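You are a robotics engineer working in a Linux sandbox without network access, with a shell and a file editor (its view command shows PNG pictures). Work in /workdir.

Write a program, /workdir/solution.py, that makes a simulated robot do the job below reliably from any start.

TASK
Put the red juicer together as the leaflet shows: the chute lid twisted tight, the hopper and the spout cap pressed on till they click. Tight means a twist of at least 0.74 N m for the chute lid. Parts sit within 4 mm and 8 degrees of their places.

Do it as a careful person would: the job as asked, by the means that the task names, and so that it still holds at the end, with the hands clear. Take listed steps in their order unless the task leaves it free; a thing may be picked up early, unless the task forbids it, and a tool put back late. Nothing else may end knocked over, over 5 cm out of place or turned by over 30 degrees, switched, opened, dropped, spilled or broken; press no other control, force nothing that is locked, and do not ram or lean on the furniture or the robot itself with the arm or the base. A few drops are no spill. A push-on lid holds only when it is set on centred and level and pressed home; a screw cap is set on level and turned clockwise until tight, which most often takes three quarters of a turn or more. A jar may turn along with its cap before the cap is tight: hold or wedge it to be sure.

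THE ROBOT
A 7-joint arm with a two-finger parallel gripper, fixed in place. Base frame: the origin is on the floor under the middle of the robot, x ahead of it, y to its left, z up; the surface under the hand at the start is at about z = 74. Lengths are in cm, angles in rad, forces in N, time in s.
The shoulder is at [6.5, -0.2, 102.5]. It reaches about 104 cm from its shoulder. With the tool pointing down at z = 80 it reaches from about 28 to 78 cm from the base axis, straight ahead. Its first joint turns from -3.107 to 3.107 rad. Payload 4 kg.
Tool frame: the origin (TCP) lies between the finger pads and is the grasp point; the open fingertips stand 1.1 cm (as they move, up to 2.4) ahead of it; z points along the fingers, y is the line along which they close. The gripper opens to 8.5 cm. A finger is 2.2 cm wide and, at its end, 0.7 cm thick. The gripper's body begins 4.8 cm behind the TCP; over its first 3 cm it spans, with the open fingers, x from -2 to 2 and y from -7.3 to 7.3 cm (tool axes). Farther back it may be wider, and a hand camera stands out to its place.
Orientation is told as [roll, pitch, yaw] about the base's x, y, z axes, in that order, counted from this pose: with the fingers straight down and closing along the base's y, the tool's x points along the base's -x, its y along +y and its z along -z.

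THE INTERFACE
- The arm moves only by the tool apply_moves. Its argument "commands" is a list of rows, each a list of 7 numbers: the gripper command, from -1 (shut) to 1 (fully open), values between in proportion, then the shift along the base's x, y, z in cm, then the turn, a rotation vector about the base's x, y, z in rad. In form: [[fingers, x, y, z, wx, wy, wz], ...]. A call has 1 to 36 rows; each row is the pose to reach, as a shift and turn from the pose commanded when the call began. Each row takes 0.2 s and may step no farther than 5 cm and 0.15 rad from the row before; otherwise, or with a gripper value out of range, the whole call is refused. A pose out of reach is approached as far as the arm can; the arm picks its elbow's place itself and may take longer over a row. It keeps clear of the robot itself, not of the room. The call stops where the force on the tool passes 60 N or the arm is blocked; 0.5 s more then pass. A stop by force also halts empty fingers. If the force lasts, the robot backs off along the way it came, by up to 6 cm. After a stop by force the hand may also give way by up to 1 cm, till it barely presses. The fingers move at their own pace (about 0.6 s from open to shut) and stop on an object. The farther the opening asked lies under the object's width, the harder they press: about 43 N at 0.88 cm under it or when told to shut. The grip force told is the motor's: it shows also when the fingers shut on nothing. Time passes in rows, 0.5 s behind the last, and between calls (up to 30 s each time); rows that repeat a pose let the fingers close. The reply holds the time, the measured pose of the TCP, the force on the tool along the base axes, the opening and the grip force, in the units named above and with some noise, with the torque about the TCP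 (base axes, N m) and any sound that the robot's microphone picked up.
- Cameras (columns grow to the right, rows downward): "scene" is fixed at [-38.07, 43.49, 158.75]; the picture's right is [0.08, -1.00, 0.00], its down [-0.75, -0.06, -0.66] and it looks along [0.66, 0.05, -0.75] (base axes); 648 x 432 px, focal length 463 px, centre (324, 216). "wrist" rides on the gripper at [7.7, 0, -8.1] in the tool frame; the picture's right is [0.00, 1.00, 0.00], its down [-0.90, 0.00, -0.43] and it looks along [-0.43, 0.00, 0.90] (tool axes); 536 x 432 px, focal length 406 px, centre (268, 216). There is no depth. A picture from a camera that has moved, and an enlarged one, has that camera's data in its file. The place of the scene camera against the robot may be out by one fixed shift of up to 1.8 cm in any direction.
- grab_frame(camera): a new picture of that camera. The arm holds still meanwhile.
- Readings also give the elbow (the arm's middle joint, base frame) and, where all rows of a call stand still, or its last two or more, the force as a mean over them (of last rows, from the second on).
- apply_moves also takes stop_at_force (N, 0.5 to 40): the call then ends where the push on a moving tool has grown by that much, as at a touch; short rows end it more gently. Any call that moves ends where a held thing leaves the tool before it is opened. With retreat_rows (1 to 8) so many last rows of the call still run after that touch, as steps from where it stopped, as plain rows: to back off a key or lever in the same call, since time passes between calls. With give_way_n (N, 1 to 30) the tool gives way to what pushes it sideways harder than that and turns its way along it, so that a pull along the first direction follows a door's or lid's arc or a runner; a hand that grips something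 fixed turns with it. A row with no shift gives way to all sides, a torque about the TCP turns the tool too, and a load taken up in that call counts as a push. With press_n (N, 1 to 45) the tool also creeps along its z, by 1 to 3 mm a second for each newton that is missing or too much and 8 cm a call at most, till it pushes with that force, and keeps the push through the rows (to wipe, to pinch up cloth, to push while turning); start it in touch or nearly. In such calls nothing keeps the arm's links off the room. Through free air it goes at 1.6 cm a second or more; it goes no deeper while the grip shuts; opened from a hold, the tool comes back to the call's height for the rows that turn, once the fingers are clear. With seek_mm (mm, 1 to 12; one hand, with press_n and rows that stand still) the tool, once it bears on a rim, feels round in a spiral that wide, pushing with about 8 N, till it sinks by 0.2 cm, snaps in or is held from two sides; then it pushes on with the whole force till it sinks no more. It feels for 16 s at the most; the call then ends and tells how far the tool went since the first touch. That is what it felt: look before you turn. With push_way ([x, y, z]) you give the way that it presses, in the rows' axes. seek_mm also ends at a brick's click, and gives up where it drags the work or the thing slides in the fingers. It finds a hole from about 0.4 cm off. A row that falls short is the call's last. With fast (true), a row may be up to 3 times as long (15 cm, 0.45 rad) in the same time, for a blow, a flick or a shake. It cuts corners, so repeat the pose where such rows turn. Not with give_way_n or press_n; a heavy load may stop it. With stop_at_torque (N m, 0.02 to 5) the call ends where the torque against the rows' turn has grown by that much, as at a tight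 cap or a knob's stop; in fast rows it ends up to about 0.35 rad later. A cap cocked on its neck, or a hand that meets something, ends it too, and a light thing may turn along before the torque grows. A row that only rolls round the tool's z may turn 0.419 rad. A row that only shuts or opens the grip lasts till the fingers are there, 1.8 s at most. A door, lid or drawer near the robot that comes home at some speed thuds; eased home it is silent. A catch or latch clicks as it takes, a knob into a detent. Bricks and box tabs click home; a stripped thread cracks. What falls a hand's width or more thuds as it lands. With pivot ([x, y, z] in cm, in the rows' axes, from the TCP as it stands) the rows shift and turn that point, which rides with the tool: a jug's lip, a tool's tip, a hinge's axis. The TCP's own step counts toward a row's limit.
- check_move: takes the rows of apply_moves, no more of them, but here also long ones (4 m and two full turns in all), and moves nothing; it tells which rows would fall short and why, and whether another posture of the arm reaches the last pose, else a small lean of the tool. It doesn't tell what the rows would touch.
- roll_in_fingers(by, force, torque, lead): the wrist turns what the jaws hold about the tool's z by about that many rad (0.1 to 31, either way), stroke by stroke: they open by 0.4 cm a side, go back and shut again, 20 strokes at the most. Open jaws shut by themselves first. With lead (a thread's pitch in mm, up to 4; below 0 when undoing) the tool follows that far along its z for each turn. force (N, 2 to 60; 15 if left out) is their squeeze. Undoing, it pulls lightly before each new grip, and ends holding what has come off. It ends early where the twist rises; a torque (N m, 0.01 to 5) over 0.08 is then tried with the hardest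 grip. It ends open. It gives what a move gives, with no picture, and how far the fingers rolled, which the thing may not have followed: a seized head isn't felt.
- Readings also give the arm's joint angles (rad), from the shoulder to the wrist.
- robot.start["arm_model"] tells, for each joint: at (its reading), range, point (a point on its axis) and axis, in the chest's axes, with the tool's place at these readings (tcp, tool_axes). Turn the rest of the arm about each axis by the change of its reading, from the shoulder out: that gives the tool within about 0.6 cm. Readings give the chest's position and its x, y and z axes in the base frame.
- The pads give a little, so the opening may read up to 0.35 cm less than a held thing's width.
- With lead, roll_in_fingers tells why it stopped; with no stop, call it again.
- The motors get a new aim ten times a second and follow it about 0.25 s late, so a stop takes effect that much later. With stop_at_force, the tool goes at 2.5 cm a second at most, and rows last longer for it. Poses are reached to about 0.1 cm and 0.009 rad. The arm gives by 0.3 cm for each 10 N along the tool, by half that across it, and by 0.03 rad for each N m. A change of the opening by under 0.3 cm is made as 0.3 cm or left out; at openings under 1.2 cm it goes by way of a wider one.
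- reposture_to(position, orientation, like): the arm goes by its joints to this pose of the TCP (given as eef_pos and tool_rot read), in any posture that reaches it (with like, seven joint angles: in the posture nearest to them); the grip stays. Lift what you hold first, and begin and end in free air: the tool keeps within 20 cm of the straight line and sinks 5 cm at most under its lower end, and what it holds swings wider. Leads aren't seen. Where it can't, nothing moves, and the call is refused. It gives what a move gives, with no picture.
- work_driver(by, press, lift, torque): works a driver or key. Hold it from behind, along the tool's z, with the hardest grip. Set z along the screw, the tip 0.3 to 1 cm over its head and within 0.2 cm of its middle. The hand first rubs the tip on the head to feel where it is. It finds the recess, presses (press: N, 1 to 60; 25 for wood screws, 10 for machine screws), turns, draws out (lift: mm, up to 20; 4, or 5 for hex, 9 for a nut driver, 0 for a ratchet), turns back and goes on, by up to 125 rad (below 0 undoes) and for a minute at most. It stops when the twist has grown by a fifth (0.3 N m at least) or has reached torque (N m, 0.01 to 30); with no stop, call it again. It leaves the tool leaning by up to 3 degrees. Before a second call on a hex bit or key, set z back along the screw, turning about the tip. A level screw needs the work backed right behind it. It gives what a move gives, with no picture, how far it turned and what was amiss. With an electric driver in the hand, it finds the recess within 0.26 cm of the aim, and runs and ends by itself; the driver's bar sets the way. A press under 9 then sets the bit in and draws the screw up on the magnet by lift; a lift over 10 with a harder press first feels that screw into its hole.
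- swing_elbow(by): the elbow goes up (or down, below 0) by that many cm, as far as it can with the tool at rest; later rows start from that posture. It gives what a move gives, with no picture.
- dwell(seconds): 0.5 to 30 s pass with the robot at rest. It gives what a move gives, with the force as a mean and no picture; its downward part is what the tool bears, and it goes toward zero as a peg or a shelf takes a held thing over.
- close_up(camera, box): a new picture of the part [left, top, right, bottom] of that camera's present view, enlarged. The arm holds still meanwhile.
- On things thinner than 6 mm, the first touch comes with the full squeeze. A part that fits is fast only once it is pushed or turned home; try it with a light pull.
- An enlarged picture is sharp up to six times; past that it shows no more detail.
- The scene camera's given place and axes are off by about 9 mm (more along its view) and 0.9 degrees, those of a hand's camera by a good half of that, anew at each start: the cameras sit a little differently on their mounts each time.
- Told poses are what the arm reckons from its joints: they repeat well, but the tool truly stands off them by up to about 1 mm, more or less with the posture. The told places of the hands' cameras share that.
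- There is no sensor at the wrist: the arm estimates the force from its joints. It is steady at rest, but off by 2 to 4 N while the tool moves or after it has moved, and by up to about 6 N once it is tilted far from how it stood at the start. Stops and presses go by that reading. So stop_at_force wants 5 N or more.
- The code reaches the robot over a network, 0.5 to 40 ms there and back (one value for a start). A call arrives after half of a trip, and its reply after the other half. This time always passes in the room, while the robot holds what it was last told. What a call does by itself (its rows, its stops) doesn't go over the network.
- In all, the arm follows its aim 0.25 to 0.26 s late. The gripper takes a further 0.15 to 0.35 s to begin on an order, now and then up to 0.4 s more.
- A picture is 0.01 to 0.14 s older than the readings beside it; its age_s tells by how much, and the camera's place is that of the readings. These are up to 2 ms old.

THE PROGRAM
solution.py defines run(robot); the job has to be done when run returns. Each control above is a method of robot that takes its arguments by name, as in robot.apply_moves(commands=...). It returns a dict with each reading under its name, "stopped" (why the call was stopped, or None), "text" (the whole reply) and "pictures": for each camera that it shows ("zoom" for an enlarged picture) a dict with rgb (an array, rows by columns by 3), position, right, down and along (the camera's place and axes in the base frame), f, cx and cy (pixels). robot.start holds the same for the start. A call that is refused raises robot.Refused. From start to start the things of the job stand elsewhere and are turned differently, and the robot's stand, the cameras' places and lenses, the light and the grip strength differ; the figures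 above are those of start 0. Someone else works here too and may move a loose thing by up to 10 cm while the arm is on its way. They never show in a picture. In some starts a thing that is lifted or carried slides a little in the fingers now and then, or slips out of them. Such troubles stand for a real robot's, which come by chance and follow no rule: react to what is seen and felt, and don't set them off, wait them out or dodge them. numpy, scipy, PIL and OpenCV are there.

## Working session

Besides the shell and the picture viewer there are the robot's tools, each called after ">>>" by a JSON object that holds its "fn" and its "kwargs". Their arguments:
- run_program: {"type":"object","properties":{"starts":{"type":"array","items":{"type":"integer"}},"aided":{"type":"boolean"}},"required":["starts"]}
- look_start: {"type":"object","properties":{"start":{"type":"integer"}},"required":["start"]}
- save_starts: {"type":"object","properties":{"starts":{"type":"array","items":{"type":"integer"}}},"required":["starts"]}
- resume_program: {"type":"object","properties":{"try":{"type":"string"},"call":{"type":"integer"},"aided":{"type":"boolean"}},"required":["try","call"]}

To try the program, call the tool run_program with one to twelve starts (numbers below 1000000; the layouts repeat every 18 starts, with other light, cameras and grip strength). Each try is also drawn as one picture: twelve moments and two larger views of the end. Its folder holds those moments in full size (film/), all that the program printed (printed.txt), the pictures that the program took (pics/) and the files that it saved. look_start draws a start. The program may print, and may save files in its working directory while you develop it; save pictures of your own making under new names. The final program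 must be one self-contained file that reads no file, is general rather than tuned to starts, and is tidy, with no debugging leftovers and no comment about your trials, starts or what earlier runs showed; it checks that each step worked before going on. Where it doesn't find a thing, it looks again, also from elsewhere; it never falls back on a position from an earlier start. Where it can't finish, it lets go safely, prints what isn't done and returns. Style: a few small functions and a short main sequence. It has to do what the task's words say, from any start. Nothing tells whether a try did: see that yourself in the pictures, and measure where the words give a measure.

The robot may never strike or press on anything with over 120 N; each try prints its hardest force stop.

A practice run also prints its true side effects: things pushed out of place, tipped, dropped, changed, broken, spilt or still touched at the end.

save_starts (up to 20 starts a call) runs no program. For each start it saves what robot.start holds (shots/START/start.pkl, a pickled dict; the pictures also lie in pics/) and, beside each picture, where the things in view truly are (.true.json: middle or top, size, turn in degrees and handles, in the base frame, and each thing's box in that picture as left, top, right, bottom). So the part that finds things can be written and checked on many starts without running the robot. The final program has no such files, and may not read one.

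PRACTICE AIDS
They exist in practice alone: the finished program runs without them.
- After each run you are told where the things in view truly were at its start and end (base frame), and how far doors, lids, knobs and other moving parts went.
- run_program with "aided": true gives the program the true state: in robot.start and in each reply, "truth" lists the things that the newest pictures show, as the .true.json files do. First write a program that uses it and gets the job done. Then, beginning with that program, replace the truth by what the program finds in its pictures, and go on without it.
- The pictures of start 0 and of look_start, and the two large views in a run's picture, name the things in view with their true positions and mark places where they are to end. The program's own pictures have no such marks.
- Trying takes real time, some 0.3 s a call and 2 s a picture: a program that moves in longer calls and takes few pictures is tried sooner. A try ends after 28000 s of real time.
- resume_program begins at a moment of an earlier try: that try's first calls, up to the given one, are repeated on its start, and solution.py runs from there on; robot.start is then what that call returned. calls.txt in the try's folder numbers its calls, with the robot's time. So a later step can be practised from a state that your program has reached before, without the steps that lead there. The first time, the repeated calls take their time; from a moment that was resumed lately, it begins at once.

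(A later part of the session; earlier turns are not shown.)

View /workdir/pics/m0.png

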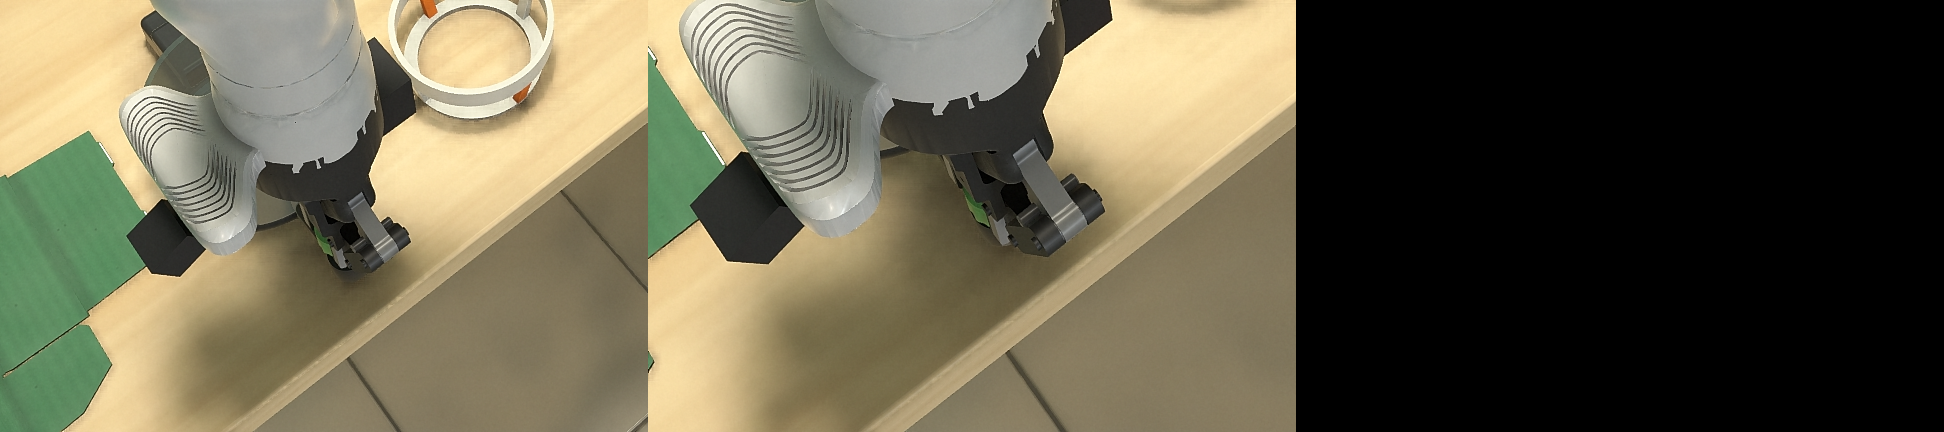

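```bash
cd /workdir; ls; ls runs; wc -l src/*.py tools.py ba.py; cat src/a_model.py src/b_plan.py
```

```text
ba.py
cal0.npy
exp.py
lib0.py
meas.py
ortho.py
ov.py
ov2.py
pics
runs
rz.py
shots
solution.py
src
start0
tools.py
002_start0
003_start0
004_start0
005_start0
006_start2
007_start0
009_start1
010_start0
011_start0
012_start0
   57 src/a_model.py
   94 src/b_plan.py
   47 src/c_arm.py
   19 src/dbg.py
  105 src/x_aided.py
   27 src/y.py
   42 tools.py
   64 ba.py
  455 total
"""Put the red juicer together as its leaflet shows. Lengths in cm, angles in rad."""
from collections import namedtuple

import cv2
import numpy as np
from scipy.ndimage import gaussian_filter, map_coordinates
from scipy.optimize import least_squares
from scipy.spatial.transform import Rotation

TABLE = 74.0
UP = np.array([0.0, 0.0, 1.0])
FINGERS_DOWN = np.diag([-1.0, 1.0, -1.0, 1.0])

Grasp = namedtuple("Grasp", "offset tip depth width opening")
Part = namedtuple("Part", "radius height grasp")
PARTS = {
    "juice beaker": Part(4.0, 9.5, Grasp(0, 7.3, 4.0, 8.0, 8.5)),
    "pulp beaker": Part(4.0, 9.5, Grasp(0, 7.3, 4.0, 8.0, 8.5)),
    "froth sieve": Part(4.35, 3.1, Grasp(0, 2.0, 1.1, 7.2, 8.5)),
    "shaft seal": Part(1.6, 1.4, Grasp(0, 0.25, 1.1, 3.2, 5.0)),
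    "juicing bowl": Part(5.9, 7.2, Grasp(5.74, 4.7, 2.5, 0.3, 2.8)),
    "spout cap": Part(1.25, 2.1, Grasp(0, 0.35, 1.4, 2.4, 4.2)),
    "wiper cage": Part(5.35, 5.0, Grasp(5.15, 4.1, 0.9, 0.4, 2.4)),
    "cone strainer": Part(4.45, 5.6, Grasp(4.2, 4.7, 0.9, 0.3, 2.2)),
    "screw auger": Part(3.75, 8.8, Grasp(0, 6.5, 2.1, 1.9, 4.5)),
    "chute lid": Part(6.4, 11.2, Grasp(0, 8.4, 2.8, 5.2, 7.5)),
    "feed hopper": Part(5.1, 4.4, Grasp(4.9, 3.4, 1.0, 0.35, 2.0)),
    "food pusher": Part(2.8, 11.4, Grasp(0, 8.6, 2.4, 3.0, 5.5)),
}


def frame(position=(0, 0, 0), roll=0.0, pitch=0.0, yaw=0.0):
    """A 4 x 4 pose from a place and turns about x, y and z."""
    pose = np.eye(4)
    pose[:3, :3] = Rotation.from_euler("xyz", [roll, pitch, yaw]).as_matrix()
    pose[:3, 3] = position
    return pose


def shifted(pose, by):
    return frame(by) @ pose


def placed(pose, points):
    return np.asarray(points) @ pose[:3, :3].T + pose[:3, 3]


def heading(pose):
    return np.arctan2(pose[1, 0], pose[0, 0])


def wrap(angle):
    return (angle + np.pi) % (2 * np.pi) - np.pi


class Trouble(Exception):
    """A step did not go as it should."""


# ---------------------------------------------------------------- reach and clearance

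SHOULDER = np.array([6.0, 0.0, 102.5])
UPPER_ARM, FOREARM, WRIST_TO_TCP = 42.1, 31.4, 30.95


def tip_ahead(width):
    """How far the fingertips stand ahead of the TCP at this opening."""
    return 2.4 - 1.3 * (width / 8.5) ** 2


def unit(vectors):
    return vectors / np.linalg.norm(vectors, axis=-1, keepdims=True)


def reachable(hands):
    """For tool poses (..., 4, 4): whether the arm gets there, elbow up, clear of its joints' ends."""
    axis = hands[..., :3, 2]
    to_wrist = hands[..., :3, 3] - WRIST_TO_TCP * axis - SHOULDER
    span = np.linalg.norm(to_wrist, axis=-1)
    droop = np.arccos(np.clip((span ** 2 + FOREARM ** 2 - UPPER_ARM ** 2) / (2 * span * FOREARM), -1, 1))
    slope = (np.arcsin(to_wrist[..., 2] / span) - droop)[..., None]
    forearm = np.cos(slope) * unit(to_wrist * [1, 1, 0]) + np.sin(slope) * UP
    bend = np.arccos((forearm * axis).sum(-1))
    hinge = unit(np.cross(forearm, axis))
    roll = np.arccos(np.clip(-(hinge * hands[..., :3, 1]).sum(-1), -1, 1))
    away = np.linalg.norm(to_wrist[..., :2], axis=-1)
    return (span < 72.0) & (span > 27) & (away > 17) & (bend > 0.35) & (bend < 1.92) & (roll < 2.6)


def hand_balls(width):
    """The hand and wrist as balls (x, y, z, radius) in the tool frame."""
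    side, tip = width / 2, tip_ahead(width)
    half = [(0.5, side + 0.4, tip - 0.7, 0.7), (-0.5, side + 0.4, tip - 0.7, 0.7),
            (0, side + 0.4, tip - 2.4, 1.2), (0, side + 1.3, tip - 5.2, 2.0),
            (0, 4.6 + side / 6, -7.0, 2.0), (6.0, 2.5, -16.0, 2.6)]
    middle = [(0, 0, -8.0, 3.2), (8.3, 0, -9.4, 2.3), (-5.3, 0, -11.5, 2.3)]
    middle += [(0, 0, -back, 4.6) for back in (13, 19, 25, 31)]
    return np.array(half + [(x, -y, z, r) for x, y, z, r in half] + middle)


def clearance(hands, balls, posts, planes):
    """Least gap of the balls to upright posts (x, y, radius, top) and to planes (normal, offset)."""
    centres = np.einsum("...ij,bj->...bi", hands[..., :3, :3], balls[:, :3]) + hands[..., None, :3, 3]
    gaps = (centres @ planes[:, :3].T - planes[:, 3]).min(-1)
    if len(posts):
        beside = np.linalg.norm(centres[..., None, :2] - posts[:, :2], axis=-1) - posts[:, 2]
        above = centres[..., 2:] - posts[:, 3]
        outside = np.hypot(beside.clip(0), above.clip(0)) + np.maximum(beside, above).clip(None, 0)
        gaps = np.minimum(gaps, outside.min(-1))
    return (gaps - balls[:, 3]).min(-1)


def coordinates(hand):
    """Place, roll, pitch and yaw of a tool pose; the yaw is counted within the wrist's range."""
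    roll, pitch, yaw = Rotation.from_matrix((hand @ FINGERS_DOWN)[:3, :3]).as_euler("xyz")
    x, y = (hand[:3, 3] - WRIST_TO_TCP * hand[:3, 2] - SHOULDER)[:2]
    bearing = np.arctan2(y, x)
    return np.array([*hand[:3, 3], roll, pitch, bearing - (bearing - yaw) % (2 * np.pi)])


def poses(coords):
    """The reverse of coordinates, for an array (..., 6)."""
    coords = np.asarray(coords, float)
    hands = np.zeros(coords.shape[:-1] + (4, 4))
    turns = Rotation.from_euler("xyz", coords[..., 3:].reshape(-1, 3)).as_matrix()
    hands[..., :3, :3] = turns.reshape(coords.shape[:-1] + (3, 3))
    hands[..., :3, 3], hands[..., 3, 3] = coords[..., :3], 1
    return hands @ FINGERS_DOWN


def route(start, goal, balls, posts, planes, gap=1.5):
    """Tool poses that go up, straight across and down, as low as clears everything; or None."""
    first, last = coordinates(start), coordinates(goal)
    share = np.linspace(0, 1, 25)
    heights = np.arange(TABLE + 4, 130, 1.0)
    for begin, end in ((0, 1), (0.4, 1), (0, 0.6), (0.8, 1), (0, 0.2), (0.4, 0.6)):
        line = first + share[:, None] * (last - first)
        line[:, 3:] = first[3:] + np.clip((share - begin) / (end - begin), 0, 1)[:, None] * (last - first)[3:]
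        grid = np.repeat(line[:, None], len(heights), 1)
        grid[..., 2] = heights
        blocked = clearance(poses(grid), balls, posts, np.array([[0, 0, 1, TABLE]])) < gap
        lowest = np.maximum(np.where(blocked, heights + 1, 0).max(1), line[:, 2].clip(None, min(first[2], last[2])))
        lowest[[0, -1]] = np.maximum(lowest[[0, -1]], line[[0, -1], 2])
        lowest = np.maximum.reduce([lowest, np.roll(lowest, 1) * (share > 0), np.roll(lowest, -1) * (share < 1)])
        line[:, 2] = np.minimum(np.maximum.accumulate(lowest), np.maximum.accumulate(lowest[::-1])[::-1])
        hands = poses(line)
        walls = clearance(hands, balls, posts[:0], planes)
        inside = reachable(hands) & (walls >= min(gap, walls[0], walls[-1]) - 0.3)
        if inside[1 if not reachable(start) else 0:].all():
            return [*hands, goal]
    return None
```

```bash
cd /workdir; cat src/c_arm.py src/dbg.py src/x_aided.py src/y.py; cat tools.py ba.py
```

```text
# ---------------------------------------------------------------- the arm

class Arm:
    """Sends rows to the robot and keeps its newest readings."""

    def __init__(self, robot):
        self.robot = robot
        self.opening = 8.5
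        self.note(robot.start)

    def note(self, reply):
        self.reply = reply
        self.hand = frame(reply["eef_pos"], *reply["tool_rot"]) @ FINGERS_DOWN
        self.width = reply["grip_width"]
        return reply

    def row(self, hand):
        turn = Rotation.from_matrix(hand[:3, :3] @ self.hand[:3, :3].T).as_rotvec()
        return [float(v) for v in (self.opening / 4.25 - 1, *(hand[:3, 3] - self.hand[:3, 3]), *turn)]

    def follow(self, path, step=3.5, **stops):
        """Go through the poses in turn; returns why the arm stopped short, or None."""
        corners = np.array([coordinates(hand) for hand in [self.hand, *path]])
        legs = np.diff(corners, axis=0)
        lengths = np.maximum(np.linalg.norm(legs[:, :3], axis=1) / step, np.linalg.norm(legs[:, 3:], axis=1) / 0.11)
        marks = np.concatenate([[0], np.cumsum(lengths + 1e-6)])
        along = np.linspace(0, marks[-1], int(np.ceil(marks[-1])) + 1)[1:]
        hands = poses(np.stack([np.interp(along, marks, column) for column in corners.T], 1))
        for chunk in np.array_split(hands, int(np.ceil(len(hands) / 24))):
            self.note(self.robot.apply_moves(commands=[self.row(hand) for hand in chunk], **stops))
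            if self.reply["stopped"]:
                return self.reply["stopped"]
        return None

    def settle(self, hand):
        """Take out what is left of the error at a pose in free air."""
        for _ in range(3):
            row = self.row(hand)
            if np.linalg.norm(row[1:4]) < 0.06 and np.linalg.norm(row[4:]) < 0.008:
                return
            self.follow([hand])

    def fingers(self, opening):
        self.opening = opening
        self.note(self.robot.apply_moves(commands=[self.row(self.hand)]))


class Logged:
    """Development only: prints each call."""
    def __init__(self, robot):
        self._r = robot; self.start = robot.start; self.Refused = robot.Refused; self.n = 0; self.truth = {}
        for t in robot.start.get('truth', []) or []: self.truth[t['name']] = t
    def __getattr__(self, name):
        f = getattr(self._r, name)
        def call(**kw):
            r = f(**kw); self.n += 1
            for t in r.get('truth', []) or []: self.truth[t['name']] = t
            k = {a: (len(b) if a == 'commands' else b) for a, b in kw.items()}
            if 'eef_pos' in r:
                extra = [l for l in r['text'].split('\n') if l.split(':')[0] not in ('t','eef_pos','tool_rot','ft_force','torque','grip_width','grasp_force','joint angles','elbow','chest position','chest axes',"joints allow a turn about the tool's z of")]
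                print(' #%d'%self.n, name[:5], *k.values(), r['eef_pos'], r['tool_rot'], 'F', r['ft_force'], 'T', r['torque'], 'w', r['grip_width'], r['grasp_force'], 'q', ' '.join('%.1f'%v for v in r['joint angles']), extra or '')
            else: print(' #%d'%self.n, name, *k.values())
            return r
        return call


def grip_pose(grasp, yaw, pitch, side):
    """The tool's pose in the frame of an upright part."""
    turn = frame(pitch=pitch, yaw=yaw) @ FINGERS_DOWN
    middle = frame(yaw=yaw)[:3, 1] * side * grasp.offset + UP * (grasp.tip + grasp.depth / 2)
    to_tip = (grasp.depth / 2 - 1.1 * abs(np.sin(pitch))) / np.cos(pitch)
    return shifted(turn, middle - (tip_ahead(grasp.width) - to_tip) * turn[:3, 2])

def part_balls(name, in_hand):
    part = PARTS[name]; r = min(1.5, part.radius)
    pts = [((part.radius - r) * np.cos(a), (part.radius - r) * np.sin(a), z) for a in np.arange(8) * np.pi / 4 for z in (r*0.7,)]
    if name == 'juicing bowl': pts += [(x, 0, 1.5) for x in (-10.4, -8, 8, 10.4)]
    return np.c_[placed(in_hand, pts), np.full(len(pts), r)]

class Job:
    def __init__(s, robot):
        s.robot = robot; s.at = {}
        s.look(); s.arm = Arm(robot)
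        b = s.at['motor base']; ex = b[:3, 0]
        s.planes = np.array([[*-ex, -(ex @ b[:3, 3] + 49)]])
    def look(s):
        s.scene = s.robot.grab_frame(camera='scene')['pictures']['scene']
        s.update()
    def update(s):
        for n, t in s.robot.truth.items():
            if n in PARTS or n == 'motor base':
                p = frame([*t['centre'][:2], t['foot_top_z'][0]], yaw=np.radians(t['yaw']))
                if n == 'juicing bowl': p = p @ frame([0, 0.35, 0])
                s.at[n] = p
    def posts(s, but=()):
        out = []
        for n, p in s.at.items():
            if n in but: continue
            if n == 'motor base': c = [(0, 6.9, 13.3), (0, 0.7, 16.5), (11.8, 4.3, 1), (-11.8, 4.3, 1)]
            elif n == 'chute lid': c = [(0, 6.4, 2), (0, 4.5, 3.3), (0, 2.6, 11.2)]
            elif n == 'juicing bowl': c = [(0, 5.9, 7.2), (-10.4, 1.2, 4.2), (-7.5, 1.2, 3), (7.5, 2, 4), (10, 2, 4)]
            else: c = [(0, PARTS[n].radius, PARTS[n].height)]
            out += [(*placed(p, [x, 0, 0])[:2], r, p[2, 3] + h) for x, r, h in c]
        return np.array(out)
    def travel(s, goal, balls=None, but=()):
        balls = hand_balls(s.arm.opening) if balls is None else balls
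        path = route(s.arm.hand, goal, balls, s.posts(but), s.planes)
        if path is None: raise Trouble('no route')
        if s.arm.follow(path): raise Trouble('stopped')
        if abs(s.arm.reply['joint angles'][2]) > 0.5: s.arm.note(s.robot.swing_elbow(by=10))
        s.arm.settle(goal)
    def plan(s, name, seat, rise, free=True, ignore=()):
        g = PARTS[name].grasp; at = s.at[name]; yaws = np.arange(36) * np.pi / 18
        best = []
        for pitch in np.radians([0, 6, -6, 12, -12, 18, -18, 24, -24, 30, -30, 36, -36, 42]):
            for side in ((1, -1) if g.offset else (1,)):
                G = np.array([grip_pose(g, y, pitch, side) for y in yaws])
                H = at @ G
                c = np.minimum(clearance(H, hand_balls(g.opening), s.posts([name]), s.planes), 2.5)
                ok = reachable(H) & reachable(frame([0, 0, 13]) @ H) & (c > 0.3)
                if name == 'juicing bowl': ok &= abs(np.cos(yaws)) > 0.6
                P = seat @ G
                cp = np.minimum(clearance(P, hand_balls(g.width + 0.8), s.posts([name, *ignore]), s.planes), 2.5)
                okp = reachable(P) & reachable(frame([0, 0, rise + 1]) @ P) & reachable(frame([0, 0, 8]) @ P) & (cp > 0.2)
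                yh = np.array([coordinates(h)[5] for h in H]); yp = np.array([coordinates(h)[5] for h in P])
                for i in np.flatnonzero(ok):
                    for j in (np.flatnonzero(okp) if free else [i] * int(okp[i])):
                        best.append((abs(pitch) * 8 - c[i] - cp[j] + 0.3 * abs(yh[i] - yp[j]) + 0.15 * abs(yp[j] + 2.2), len(best), G[i], G[j], pitch, c[i], cp[j]))
        for cost, _, Gi, Gj, pitch, c, cp in sorted(best)[:30]:
            balls = np.vstack([hand_balls(g.width), part_balls(name, np.linalg.inv(Gi))])
            if route(shifted(at @ Gi, 3 * UP), shifted(seat @ Gj, rise * UP), balls, s.posts([name]), s.planes):
                print('plan', name, round(cost, 2), 'pitch', round(pitch, 2), 'clear', round(c, 1), round(cp, 1))
                return Gi, Gj, balls
        raise Trouble('no plan %d' % len(best))
    def show(s, name):
        s.robot.grab_frame(camera='wrist'); s.update(); print('   TRUE', s.robot.truth[name])
    def zoom(s, c, size=24):
        pic = s.scene
        H, W = pic['rgb'].shape[:2]
        d = np.array(c) - pic['position']; z = d @ pic['along']
        u, v = pic['cx'] + pic['f']*(d@pic['right'])/z, pic['cy'] + pic['f']*(d@pic['down'])/z
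        h = max(36, pic['f']*size*0.5/z); w = h*W/H
        u = np.clip(u, w, W-w); v = np.clip(v, h, H-h)
        s.robot.close_up(camera='scene', box=[int(u-w),int(v-h),int(u+w),int(v+h)])
    def put(s, name, seat, rise, free=True, ignore=(), drop=0.0, force=8, slack=1.2, then=None):
        print('=====', name)
        arm = s.arm; g = PARTS[name].grasp
        Gi, Gj, balls = s.plan(name, seat, rise, free, ignore)
        arm.opening = g.opening
        s.travel(shifted(s.at[name] @ Gi, 9 * UP))
        s.show(name)
        H = s.at[name] @ Gi
        arm.follow([shifted(H, (g.depth + 0.8) * UP)]); arm.settle(shifted(H, (g.depth + 0.8) * UP))
        if arm.follow([H], step=0.5, stop_at_force=10): raise Trouble('hit')
        arm.fingers(0)
        arm.follow([shifted(H, 3 * UP)], step=1.5)
        s.show(name)
        P = seat @ Gj
        s.travel(shifted(P, rise * UP), balls, [name])
        s.show(name); s.zoom(seat[:3, 3] + 5 * UP)
        arm.follow([shifted(P, (drop + 0.5) * UP)], step=0.5, stop_at_force=force)
        if not arm.reply['stopped']: arm.follow([shifted(P, (drop if drop else -1.0) * UP)], step=0.12, stop_at_force=force)
        print('   seat error', np.round(arm.hand[:3, 3] - P[:3, 3], 2))
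        s.zoom(seat[:3, 3] + 5 * UP, 16)
        if then: then(P)
        arm.fingers(min(8.5, g.width + slack))
        arm.follow([shifted(arm.hand, 8 * UP)], step=1.5)
        s.show(name); print('   SEAT', np.round(seat[:3, 3], 2), 'got', np.round(s.at[name][:3, 3], 2))


def run(robot):
    robot = Logged(robot)
    j = Job(robot); arm = j.arm
    on = lambda n, x, z: j.at[n] @ frame([x, 0, z])
    def press(P):
        for f in (4, 6, 8, 10, 12, 14, 17, 20, 25, 30):
            arm.note(robot.apply_moves(commands=[arm.row(arm.hand)]*8, press_n=f, push_way=[0,0,-1]))
            print('   err', np.round(arm.hand[:3,3]-P[:3,3],2)); j.update(); print(robot.truth['juicing bowl'], robot.truth['spout cap'])
            if 'click' in arm.reply['text'] or arm.hand[2,3]-P[2,3] < -1.5: break
    j.put('spout cap', on('juicing bowl', -10.4, 3.0), 2.5, then=press, force=5, ignore=['juicing bowl'])
    # show the bowl from the side
    name='juicing bowl'; g=PARTS[name].grasp
    G=grip_pose(g, 0.0, 0, 1); H=j.at[name]@G
    if not reachable(H): G=grip_pose(g, np.pi, 0, -1); H=j.at[name]@G
    arm.opening=g.opening; j.travel(shifted(H,6*UP)); arm.follow([H],step=1); arm.fingers(0); arm.follow([shifted(H,8*UP)])
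    c=np.array([8,48,100.])
    view=unit(c-j.scene['position']); az=np.arctan2(view[1],view[0]); el=np.arcsin(-view[2])
    for yaw in (az+np.pi/2,):
        B=frame(c,yaw=yaw); Hh=B@G
        print(reachable(Hh), coordinates(Hh))
        if not reachable(Hh): B=frame(c,yaw=yaw+np.pi); Hh=B@G
        arm.follow([shifted(arm.hand,10*UP),Hh])
        for e in (el, el+0.5):
            T=np.eye(4); T[:3,:3]=Rotation.from_rotvec(e*np.array([-np.sin(az),np.cos(az),0])).as_matrix()
            M=frame(c)@T@frame(-c)
            arm.follow([M@Hh]); j.zoom(c+3*UP,18); j.zoom(placed(M@B,[-9,0,2]),8)
import json, pickle, numpy as np
def truth(j):
    d={}
    for c in ('scene','wrist'):
        for t in json.load(open(f'shots/{j}/pics/000_{c}.true.json'))['things']:
            d[t['name']]=t
    return d
from PIL import Image
import glob
def montage(fs, out, cols=3, scale=1.0):
    ims=[Image.open(f).convert('RGB') if isinstance(f,str) else Image.fromarray(f) for f in fs]
    w=max(i.size[0] for i in ims); h=max(i.size[1] for i in ims)
    rows=(len(ims)+cols-1)//cols
    W=Image.new('RGB',(w*cols,h*rows))
    for j,im in enumerate(ims): W.paste(im,((j%cols)*w,(j//cols)*h))
    if scale!=1: W=W.resize((int(W.size[0]*scale),int(W.size[1]*scale)),Image.LANCZOS)
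    W.save(out)
def load(f):
    d=json.load(open(f.replace('.png','.json')))
    d={k:(np.array(v) if isinstance(v,list) else v) for k,v in d.items()}
    d['rgb']=np.array(Image.open(f).convert('RGB'))
    return d
import cv2
from scipy.ndimage import map_coordinates, gaussian_filter, gaussian_filter1d
from scipy.optimize import minimize
def project(pic, P):
    d=np.asarray(P,float)-pic['position']; z=d@pic['along']
    return np.stack([pic['cx']+pic['f']*(d@pic['right'])/z, pic['cy']+pic['f']*(d@pic['down'])/z],-1)
def ring(c,r,z,n=120):
    a=np.arange(n)*2*np.pi/n
    return np.stack([c[0]+r*np.cos(a),c[1]+r*np.sin(a),np.full(n,z)],-1)
def sample(img,uv):
    return np.stack([map_coordinates(img[...,k],[uv[...,1]-0.5,uv[...,0]-0.5],order=1,mode='nearest') for k in range(img.shape[2])],-1)
def edge(pic,img,c,r,z,d=None):
    P=ring(c,r,z); uv=project(pic,P); t=np.roll(uv,-1,0)-np.roll(uv,1,0); t/=np.linalg.norm(t,axis=1)[:,None]; n=np.stack([t[:,1],-t[:,0]],1)
    return np.sqrt(np.linalg.norm(sample(img,uv+n)-sample(img,uv-n),axis=1)).mean()
def draw(pic,c,circles,img=None,col=(255,0,255)):
    img=pic['rgb'].copy() if img is None else img
    for r,z in circles:
        uv=project(pic,ring(c,r,z,72))-0.5
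        for p in uv: cv2.circle(img,(int(p[0]*16),int(p[1]*16)),10,col,-1,cv2.LINE_AA,4)
    return img
from tools import *
import re, ast
from scipy.spatial.transform import Rotation as Rot
from scipy.optimize import least_squares
fs=sorted(glob.glob('runs/007_start0/pics/*zoom.png'))
V=[l for l in open('runs/007_start0/printed.txt') if l.startswith('VIEW')]
views={}
for f,l in zip(fs,V):
    n=' '.join(l.split()[1:3]); p=load(f); p['img']=gaussian_filter(p['rgb'].astype(float),(1,1,0)); p['f_']=f
    views.setdefault(n,[]).append(p)
T=truth(0)
def corrected(pic,x):
    A=np.stack([pic['right'],pic['down'],pic['along']],1)
    u,_,vt=np.linalg.svd(A); A=u@vt
    B=A@Rot.from_rotvec(x[3:6]).as_matrix()
    q=dict(pic); q['position']=pic['position']+A@x[:3]; q['right'],q['down'],q['along']=B.T
    if len(x)>6: q['f']=pic['f']*(1+x[6])
    return q
def match(pic,c,r,z,w):
    P=ring(c,r,z,90); uv=project(pic,P); t=np.roll(uv,-1,0)-np.roll(uv,1,0); t/=np.linalg.norm(t,axis=1)[:,None]; n=np.stack([t[:,1],-t[:,0]],1)
    s=np.arange(-w,w+.1,0.5)
    prof=sample(pic['img'],uv[:,None]+n[:,None]*s[None,:,None])
    g=np.linalg.norm(np.gradient(prof,axis=1),axis=2)*2
    k=g[:,1:-1].argmax(1)+1; i=np.arange(len(k)); a,b,c_=g[i,k-1],g[i,k],g[i,k+1]
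    off=s[k]+0.5*np.clip((a-c_)/(2*(a-2*b+c_)-1e-9),-1,1)
    H,W=pic['rgb'].shape[:2]
    ok=(b>3)&(b>=a)&(b>=c_)&(uv[:,0]>w)&(uv[:,0]<W-w)&(uv[:,1]>w)&(uv[:,1]<H-w)
    return uv+n*off[:,None],n,ok
if __name__=='__main__':
    M={'pulp beaker':(4.0,83.5),'hopper':None,'feed hopper':(4.95,78.4),'wiper cage':(5.35,79),'shaft seal':(1.6,75.4),'screw auger':(3.75,78.6),'cone strainer':(4.45,79.6),'juice beaker':(4.0,83.5)}
    M={k:v for k,v in M.items() if v}
    # per view coarse: find image shift
    obs=[]
    for n,(r,z) in M.items():
        for p in views[n]:
            c=np.array(T[n]['centre'][:2]); uv=project(p,[[*c,z]])[0]
            if not(150<uv[0]<390 and 100<uv[1]<330): continue
            imgb=gaussian_filter(p['rgb'].astype(float),(2,2,0)); best=None
            for dx in np.arange(-1,1.01,.1):
                for dy in np.arange(-1,1.01,.1):
                    for k in (1.0,1.025):
                        s=edge(p,imgb,c+(dx,dy),r*k,z)+ (edge(p,imgb,c+(dx,dy),(r-0.3)*k,z)*0.7 if n not in('shaft seal','screw auger') else 0)
                        if best is None or s>best[0]: best=(s,dx,dy,r*k)
            x=np.array([c[0]+best[1],c[1]+best[2],best[3],z])
            for w in (6,4,3,3):
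                q,nn,ok=match(p,x[:2],x[2],x[3],w)
                x[:3]=least_squares(lambda y:((project(p,ring(y[:2],y[2],z,90))-q)*nn).sum(1)[ok],x[:3],loss='cauchy',f_scale=0.5).x
            e=((project(p,ring(x[:2],x[2],z,90))-q)*nn).sum(1)[ok]
            print(n,np.round(x[:2]-c,2),round(x[2],3),ok.sum(),np.median(abs(e)).round(2))
            obs.append((n,p,q,nn,ok))
    names=list(M)
    def res(x):
        out=[]
        for n,p,q,nn,ok in obs:
            y=x[7+4*names.index(n):][:4]
            pc=corrected(p,x[:7])
            out.append(((project(pc,ring(y[:2],y[2],y[3],90))-q)*nn).sum(1)[ok]*30/p['f'])
        return np.concatenate(out+[[x[6]*FW]])
    for FW in (1000,0.01):
        x0=np.concatenate([np.zeros(7)]+[[*T[n]['centre'][:2],*M[n]] for n in names])
        x=least_squares(res,x0,loss='soft_l1',f_scale=0.03).x
        print(np.round(x[:7],4),np.median(abs(res(x))))
        for i,n in enumerate(names): y=x[7+4*i:][:4]; print(n,np.round(y[:2]-T[n]['centre'][:2],3),np.round(y[2:],3))
        if FW==1000: np.save('cal0.npy',x[:6])
```

View /workdir/start0/pics/000_scene.png

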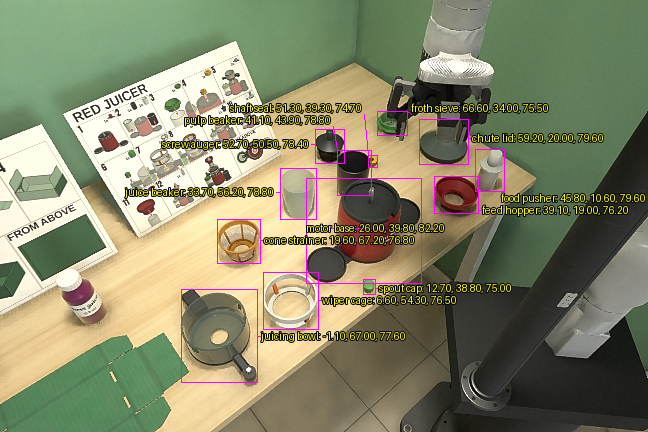

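```bash
cd /workdir; for r in runs/*; do echo $r $(ls $r/pics | wc -l); done; ls runs/002_start0/pics runs/003_start0/pics runs/005_start0/pics runs/006_start2/pics | head -100; ls pics | head -50; cat runs/011_start0/printed.txt | cut -c1-260 | tail -40
```

```text
runs/002_start0 22
runs/003_start0 14
runs/004_start0 56
runs/005_start0 18
runs/006_start2 30
runs/007_start0 212
runs/009_start1 26
runs/010_start0 66
runs/011_start0 30
runs/012_start0 18
runs/002_start0/pics:
000_scene.json
000_scene.png
000_wrist.json
000_wrist.png
001_zoom.json
001_zoom.png
002_zoom.json
002_zoom.png
003_zoom.json
003_zoom.png
004_zoom.json
004_zoom.png
005_zoom.json
005_zoom.png
006_zoom.json
006_zoom.png
007_zoom.json
007_zoom.png
008_zoom.json
008_zoom.png
009_zoom.json
009_zoom.png

runs/003_start0/pics:
000_scene.json
000_scene.png
000_wrist.json
000_wrist.png
002_wrist.json
002_wrist.png
003_zoom.json
003_zoom.png
005_wrist.json
005_wrist.png
006_zoom.json
006_zoom.png
008_wrist.json
008_wrist.png

runs/005_start0/pics:
000_scene.json
000_scene.png
000_wrist.json
000_wrist.png
007_wrist.json
007_wrist.png
008_zoom.json
008_zoom.png
013_wrist.json
013_wrist.png
014_zoom.json
014_zoom.png
019_wrist.json
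019_wrist.png
020_zoom.json
020_zoom.png
027_wrist.json
027_wrist.png

runs/006_start2/pics:
000_scene.json
000_scene.png
000_wrist.json
000_wrist.png
001_zoom.json
001_zoom.png
002_zoom.json
002_zoom.png
003_zoom.json
003_zoom.png
004_zoom.json
004_zoom.png
005_zoom.json
005_zoom.png
006_zoom.json
006_zoom.png
007_zoom.json
007_zoom.png
008_zoom.json
008_zoom.png
009_zoom.json
009_zoom.png
010_zoom.json
010_zoom.png
011_zoom.json
011_zoom.png
012_zoom.json
012_zoom.png
013_zoom.json
013_zoom.png
m0.png
m1.png
s0.png
s1.png
s2.png
 #10 apply 2 [11.83, 38.86, 79.91] [-0.003, -0.422, -0.052] F [0.2, 0.5, 1.6] T [-0.18, 0.15, -0.3] w 2.37 42.0 q 1.7 0.7 -0.0 2.0 0.7 0.7 0.8 
 #11 grab_frame wrist
   TRUE {'name': 'spout cap', 'centre': [12.7, 38.8, 78.0], 'size': [2.4, 2.4, 2.1], 'yaw': -153.0, 'tilt': 0, 'foot_top_z': [77.0, 79.1]}
 #12 apply 7 [17.76, 47.17, 94.91] [0.002, -0.417, -0.077] F [0.5, -0.2, 0.8] T [-0.18, 0.04, -0.03] w 2.37 42.1 q 1.5 0.5 -0.1 1.6 0.5 1.1 1.2 
 #13 grab_frame wrist
   TRUE {'name': 'spout cap', 'centre': [18.6, 47.1, 93.0], 'size': [2.4, 2.4, 2.1], 'yaw': -154.0, 'tilt': 1, 'foot_top_z': [92.0, 94.1]}
 #14 close_up scene [232, 148, 426, 278]
 #15 apply 5 5 [17.7, 47.1, 92.94] [0.003, -0.417, -0.068] F [0.5, 0.2, 0.8] T [-0.16, 0.07, 0.01] w 2.37 42.7 q 1.5 0.5 -0.1 1.6 0.5 1.1 1.2 
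 #16 apply 13 5 [17.69, 47.18, 92.5] [0.004, -0.419, -0.068] F [0.6, 0.3, 2.6] T [-0.27, 0.01, 0.0] w 2.37 43.0 q 1.5 0.6 -0.1 1.6 0.5 1.1 1.2 ["stopped in row 8: the force on the tool changed by as much as was asked; the commanded pose now lies on the row's l
   seat error [-0.05  0.05  0.1 ]
 #17 close_up scene [264, 170, 394, 256]
 #18 apply 6 6 [0, 0, -1] [17.64, 47.26, 92.2] [0.007, -0.419, -0.066] F [-1.0, 1.6, 5.0] T [-0.14, 0.0, 0.02] w 2.37 43.1 q 1.5 0.6 -0.1 1.6 0.5 1.1 1.2 ['mean force: [-0.59, 1.45, 3.99]']
   err [-0.1   0.13 -0.2 ]
 #19 close_up scene [264, 181, 392, 266]
 #20 grab_frame wrist
   TRUE {'name': 'spout cap', 'centre': [18.5, 47.2, 90.3], 'size': [2.4, 2.4, 2.1], 'yaw': -154.0, 'tilt': 1, 'foot_top_z': [89.3, 91.4]}
{'name': 'juicing bowl', 'centre': [25.6, 39.7, 90.4], 'size': [23.2, 12.1, 7.2], 'yaw': -45.0, 'tilt': 4, 'foot_top_z': [86.1, 94.7]}
 #21 apply 6 12 [0, 0, -1] [17.46, 47.42, 91.5] [0.009, -0.417, -0.064] F [-3.3, 2.5, 8.0] T [-0.12, 0.16, 0.12] w 2.37 42.5 q 1.5 0.6 -0.1 1.6 0.5 1.1 1.2 ['mean force: [-2.16, 2.07, 7.08]']
   err [-0.28  0.29 -0.9 ]
 #22 close_up scene [264, 181, 392, 266]
 #23 grab_frame wrist
   TRUE {'name': 'spout cap', 'centre': [18.4, 47.4, 89.6], 'size': [2.4, 2.4, 2.1], 'yaw': -153.0, 'tilt': 1, 'foot_top_z': [88.5, 90.7]}
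{'name': 'juicing bowl', 'centre': [25.3, 40.0, 91.3], 'size': [23.2, 12.1, 7.2], 'yaw': -45.0, 'tilt': 13, 'foot_top_z': [85.1, 97.5]}
 #24 apply 6 20 [0, 0, -1] [17.41, 47.32, 89.29] [0.007, -0.417, -0.064] F [-3.6, 2.5, 5.7] T [-0.12, 0.18, -0.03] w 2.37 42.6 q 1.5 0.6 -0.1 1.7 0.6 1.0 1.1 ['mean force: [-3.4, 3.41, 5.95]']
   err [-0.33  0.19 -3.11]
 #25 close_up scene [264, 181, 392, 266]
 #26 grab_frame wrist
   TRUE {'name': 'spout cap', 'centre': [18.3, 47.3, 87.4], 'size': [2.4, 2.4, 2.1], 'yaw': -154.0, 'tilt': 1, 'foot_top_z': [86.3, 88.5]}
{'name': 'juicing bowl', 'centre': [23.6, 42.2, 93.6], 'size': [23.2, 12.1, 7.2], 'yaw': -42.0, 'tilt': 46, 'foot_top_z': [82.6, 104.6]}
 #27 apply 6 30 [0, 0, -1] [17.04, 47.63, 88.01] [0.01, -0.427, -0.064] F [-7.8, 2.5, 21.6] T [-0.56, -0.27, -0.14] w 2.37 42.7 q 1.5 0.6 -0.1 1.7 0.6 1.0 1.1 ['mean force: [-7.57, 1.28, 18.87]']
   err [-0.7   0.5  -4.39]
 #28 close_up scene [264, 181, 392, 266]
 #29 grab_frame wrist
   TRUE {'name': 'spout cap', 'centre': [18.1, 47.6, 86.3], 'size': [2.4, 2.4, 2.1], 'yaw': -147.0, 'tilt': 21, 'foot_top_z': [84.8, 87.9]}
{'name': 'juicing bowl', 'centre': [23.1, 43.2, 93.6], 'size': [23.2, 12.1, 7.2], 'yaw': -40.0, 'tilt': 53, 'foot_top_z': [82.2, 105.1]}
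 #30 apply 1 [17.04, 47.63, 88.07] [0.009, -0.427, -0.064] F [0.6, -0.1, 0.8] T [-0.17, 0.21, -0.09] w 3.63 0.0 q 1.5 0.6 -0.1 1.7 0.6 1.0 1.1 ['mean force: [0.44, -0.1, 1.36]']
 #31 apply 6 [17.72, 47.1, 94.88] [0.0, -0.421, -0.069] F [0.3, -0.5, -0.6] T [-0.01, 0.01, -0.18] w 3.63 0.1 q 1.5 0.5 -0.1 1.6 0.5 1.2 1.2 ['heard: thud']
 #32 grab_frame wrist
   TRUE {'name': 'spout cap', 'centre': [48.5, 51.6, 75.2], 'size': [2.4, 2.4, 2.1], 'yaw': -139.0, 'tilt': 87, 'foot_top_z': [73.9, 76.4]}
   SEAT [18.56 47.08 89.5 ] got [48.5 51.6 73.9]
```

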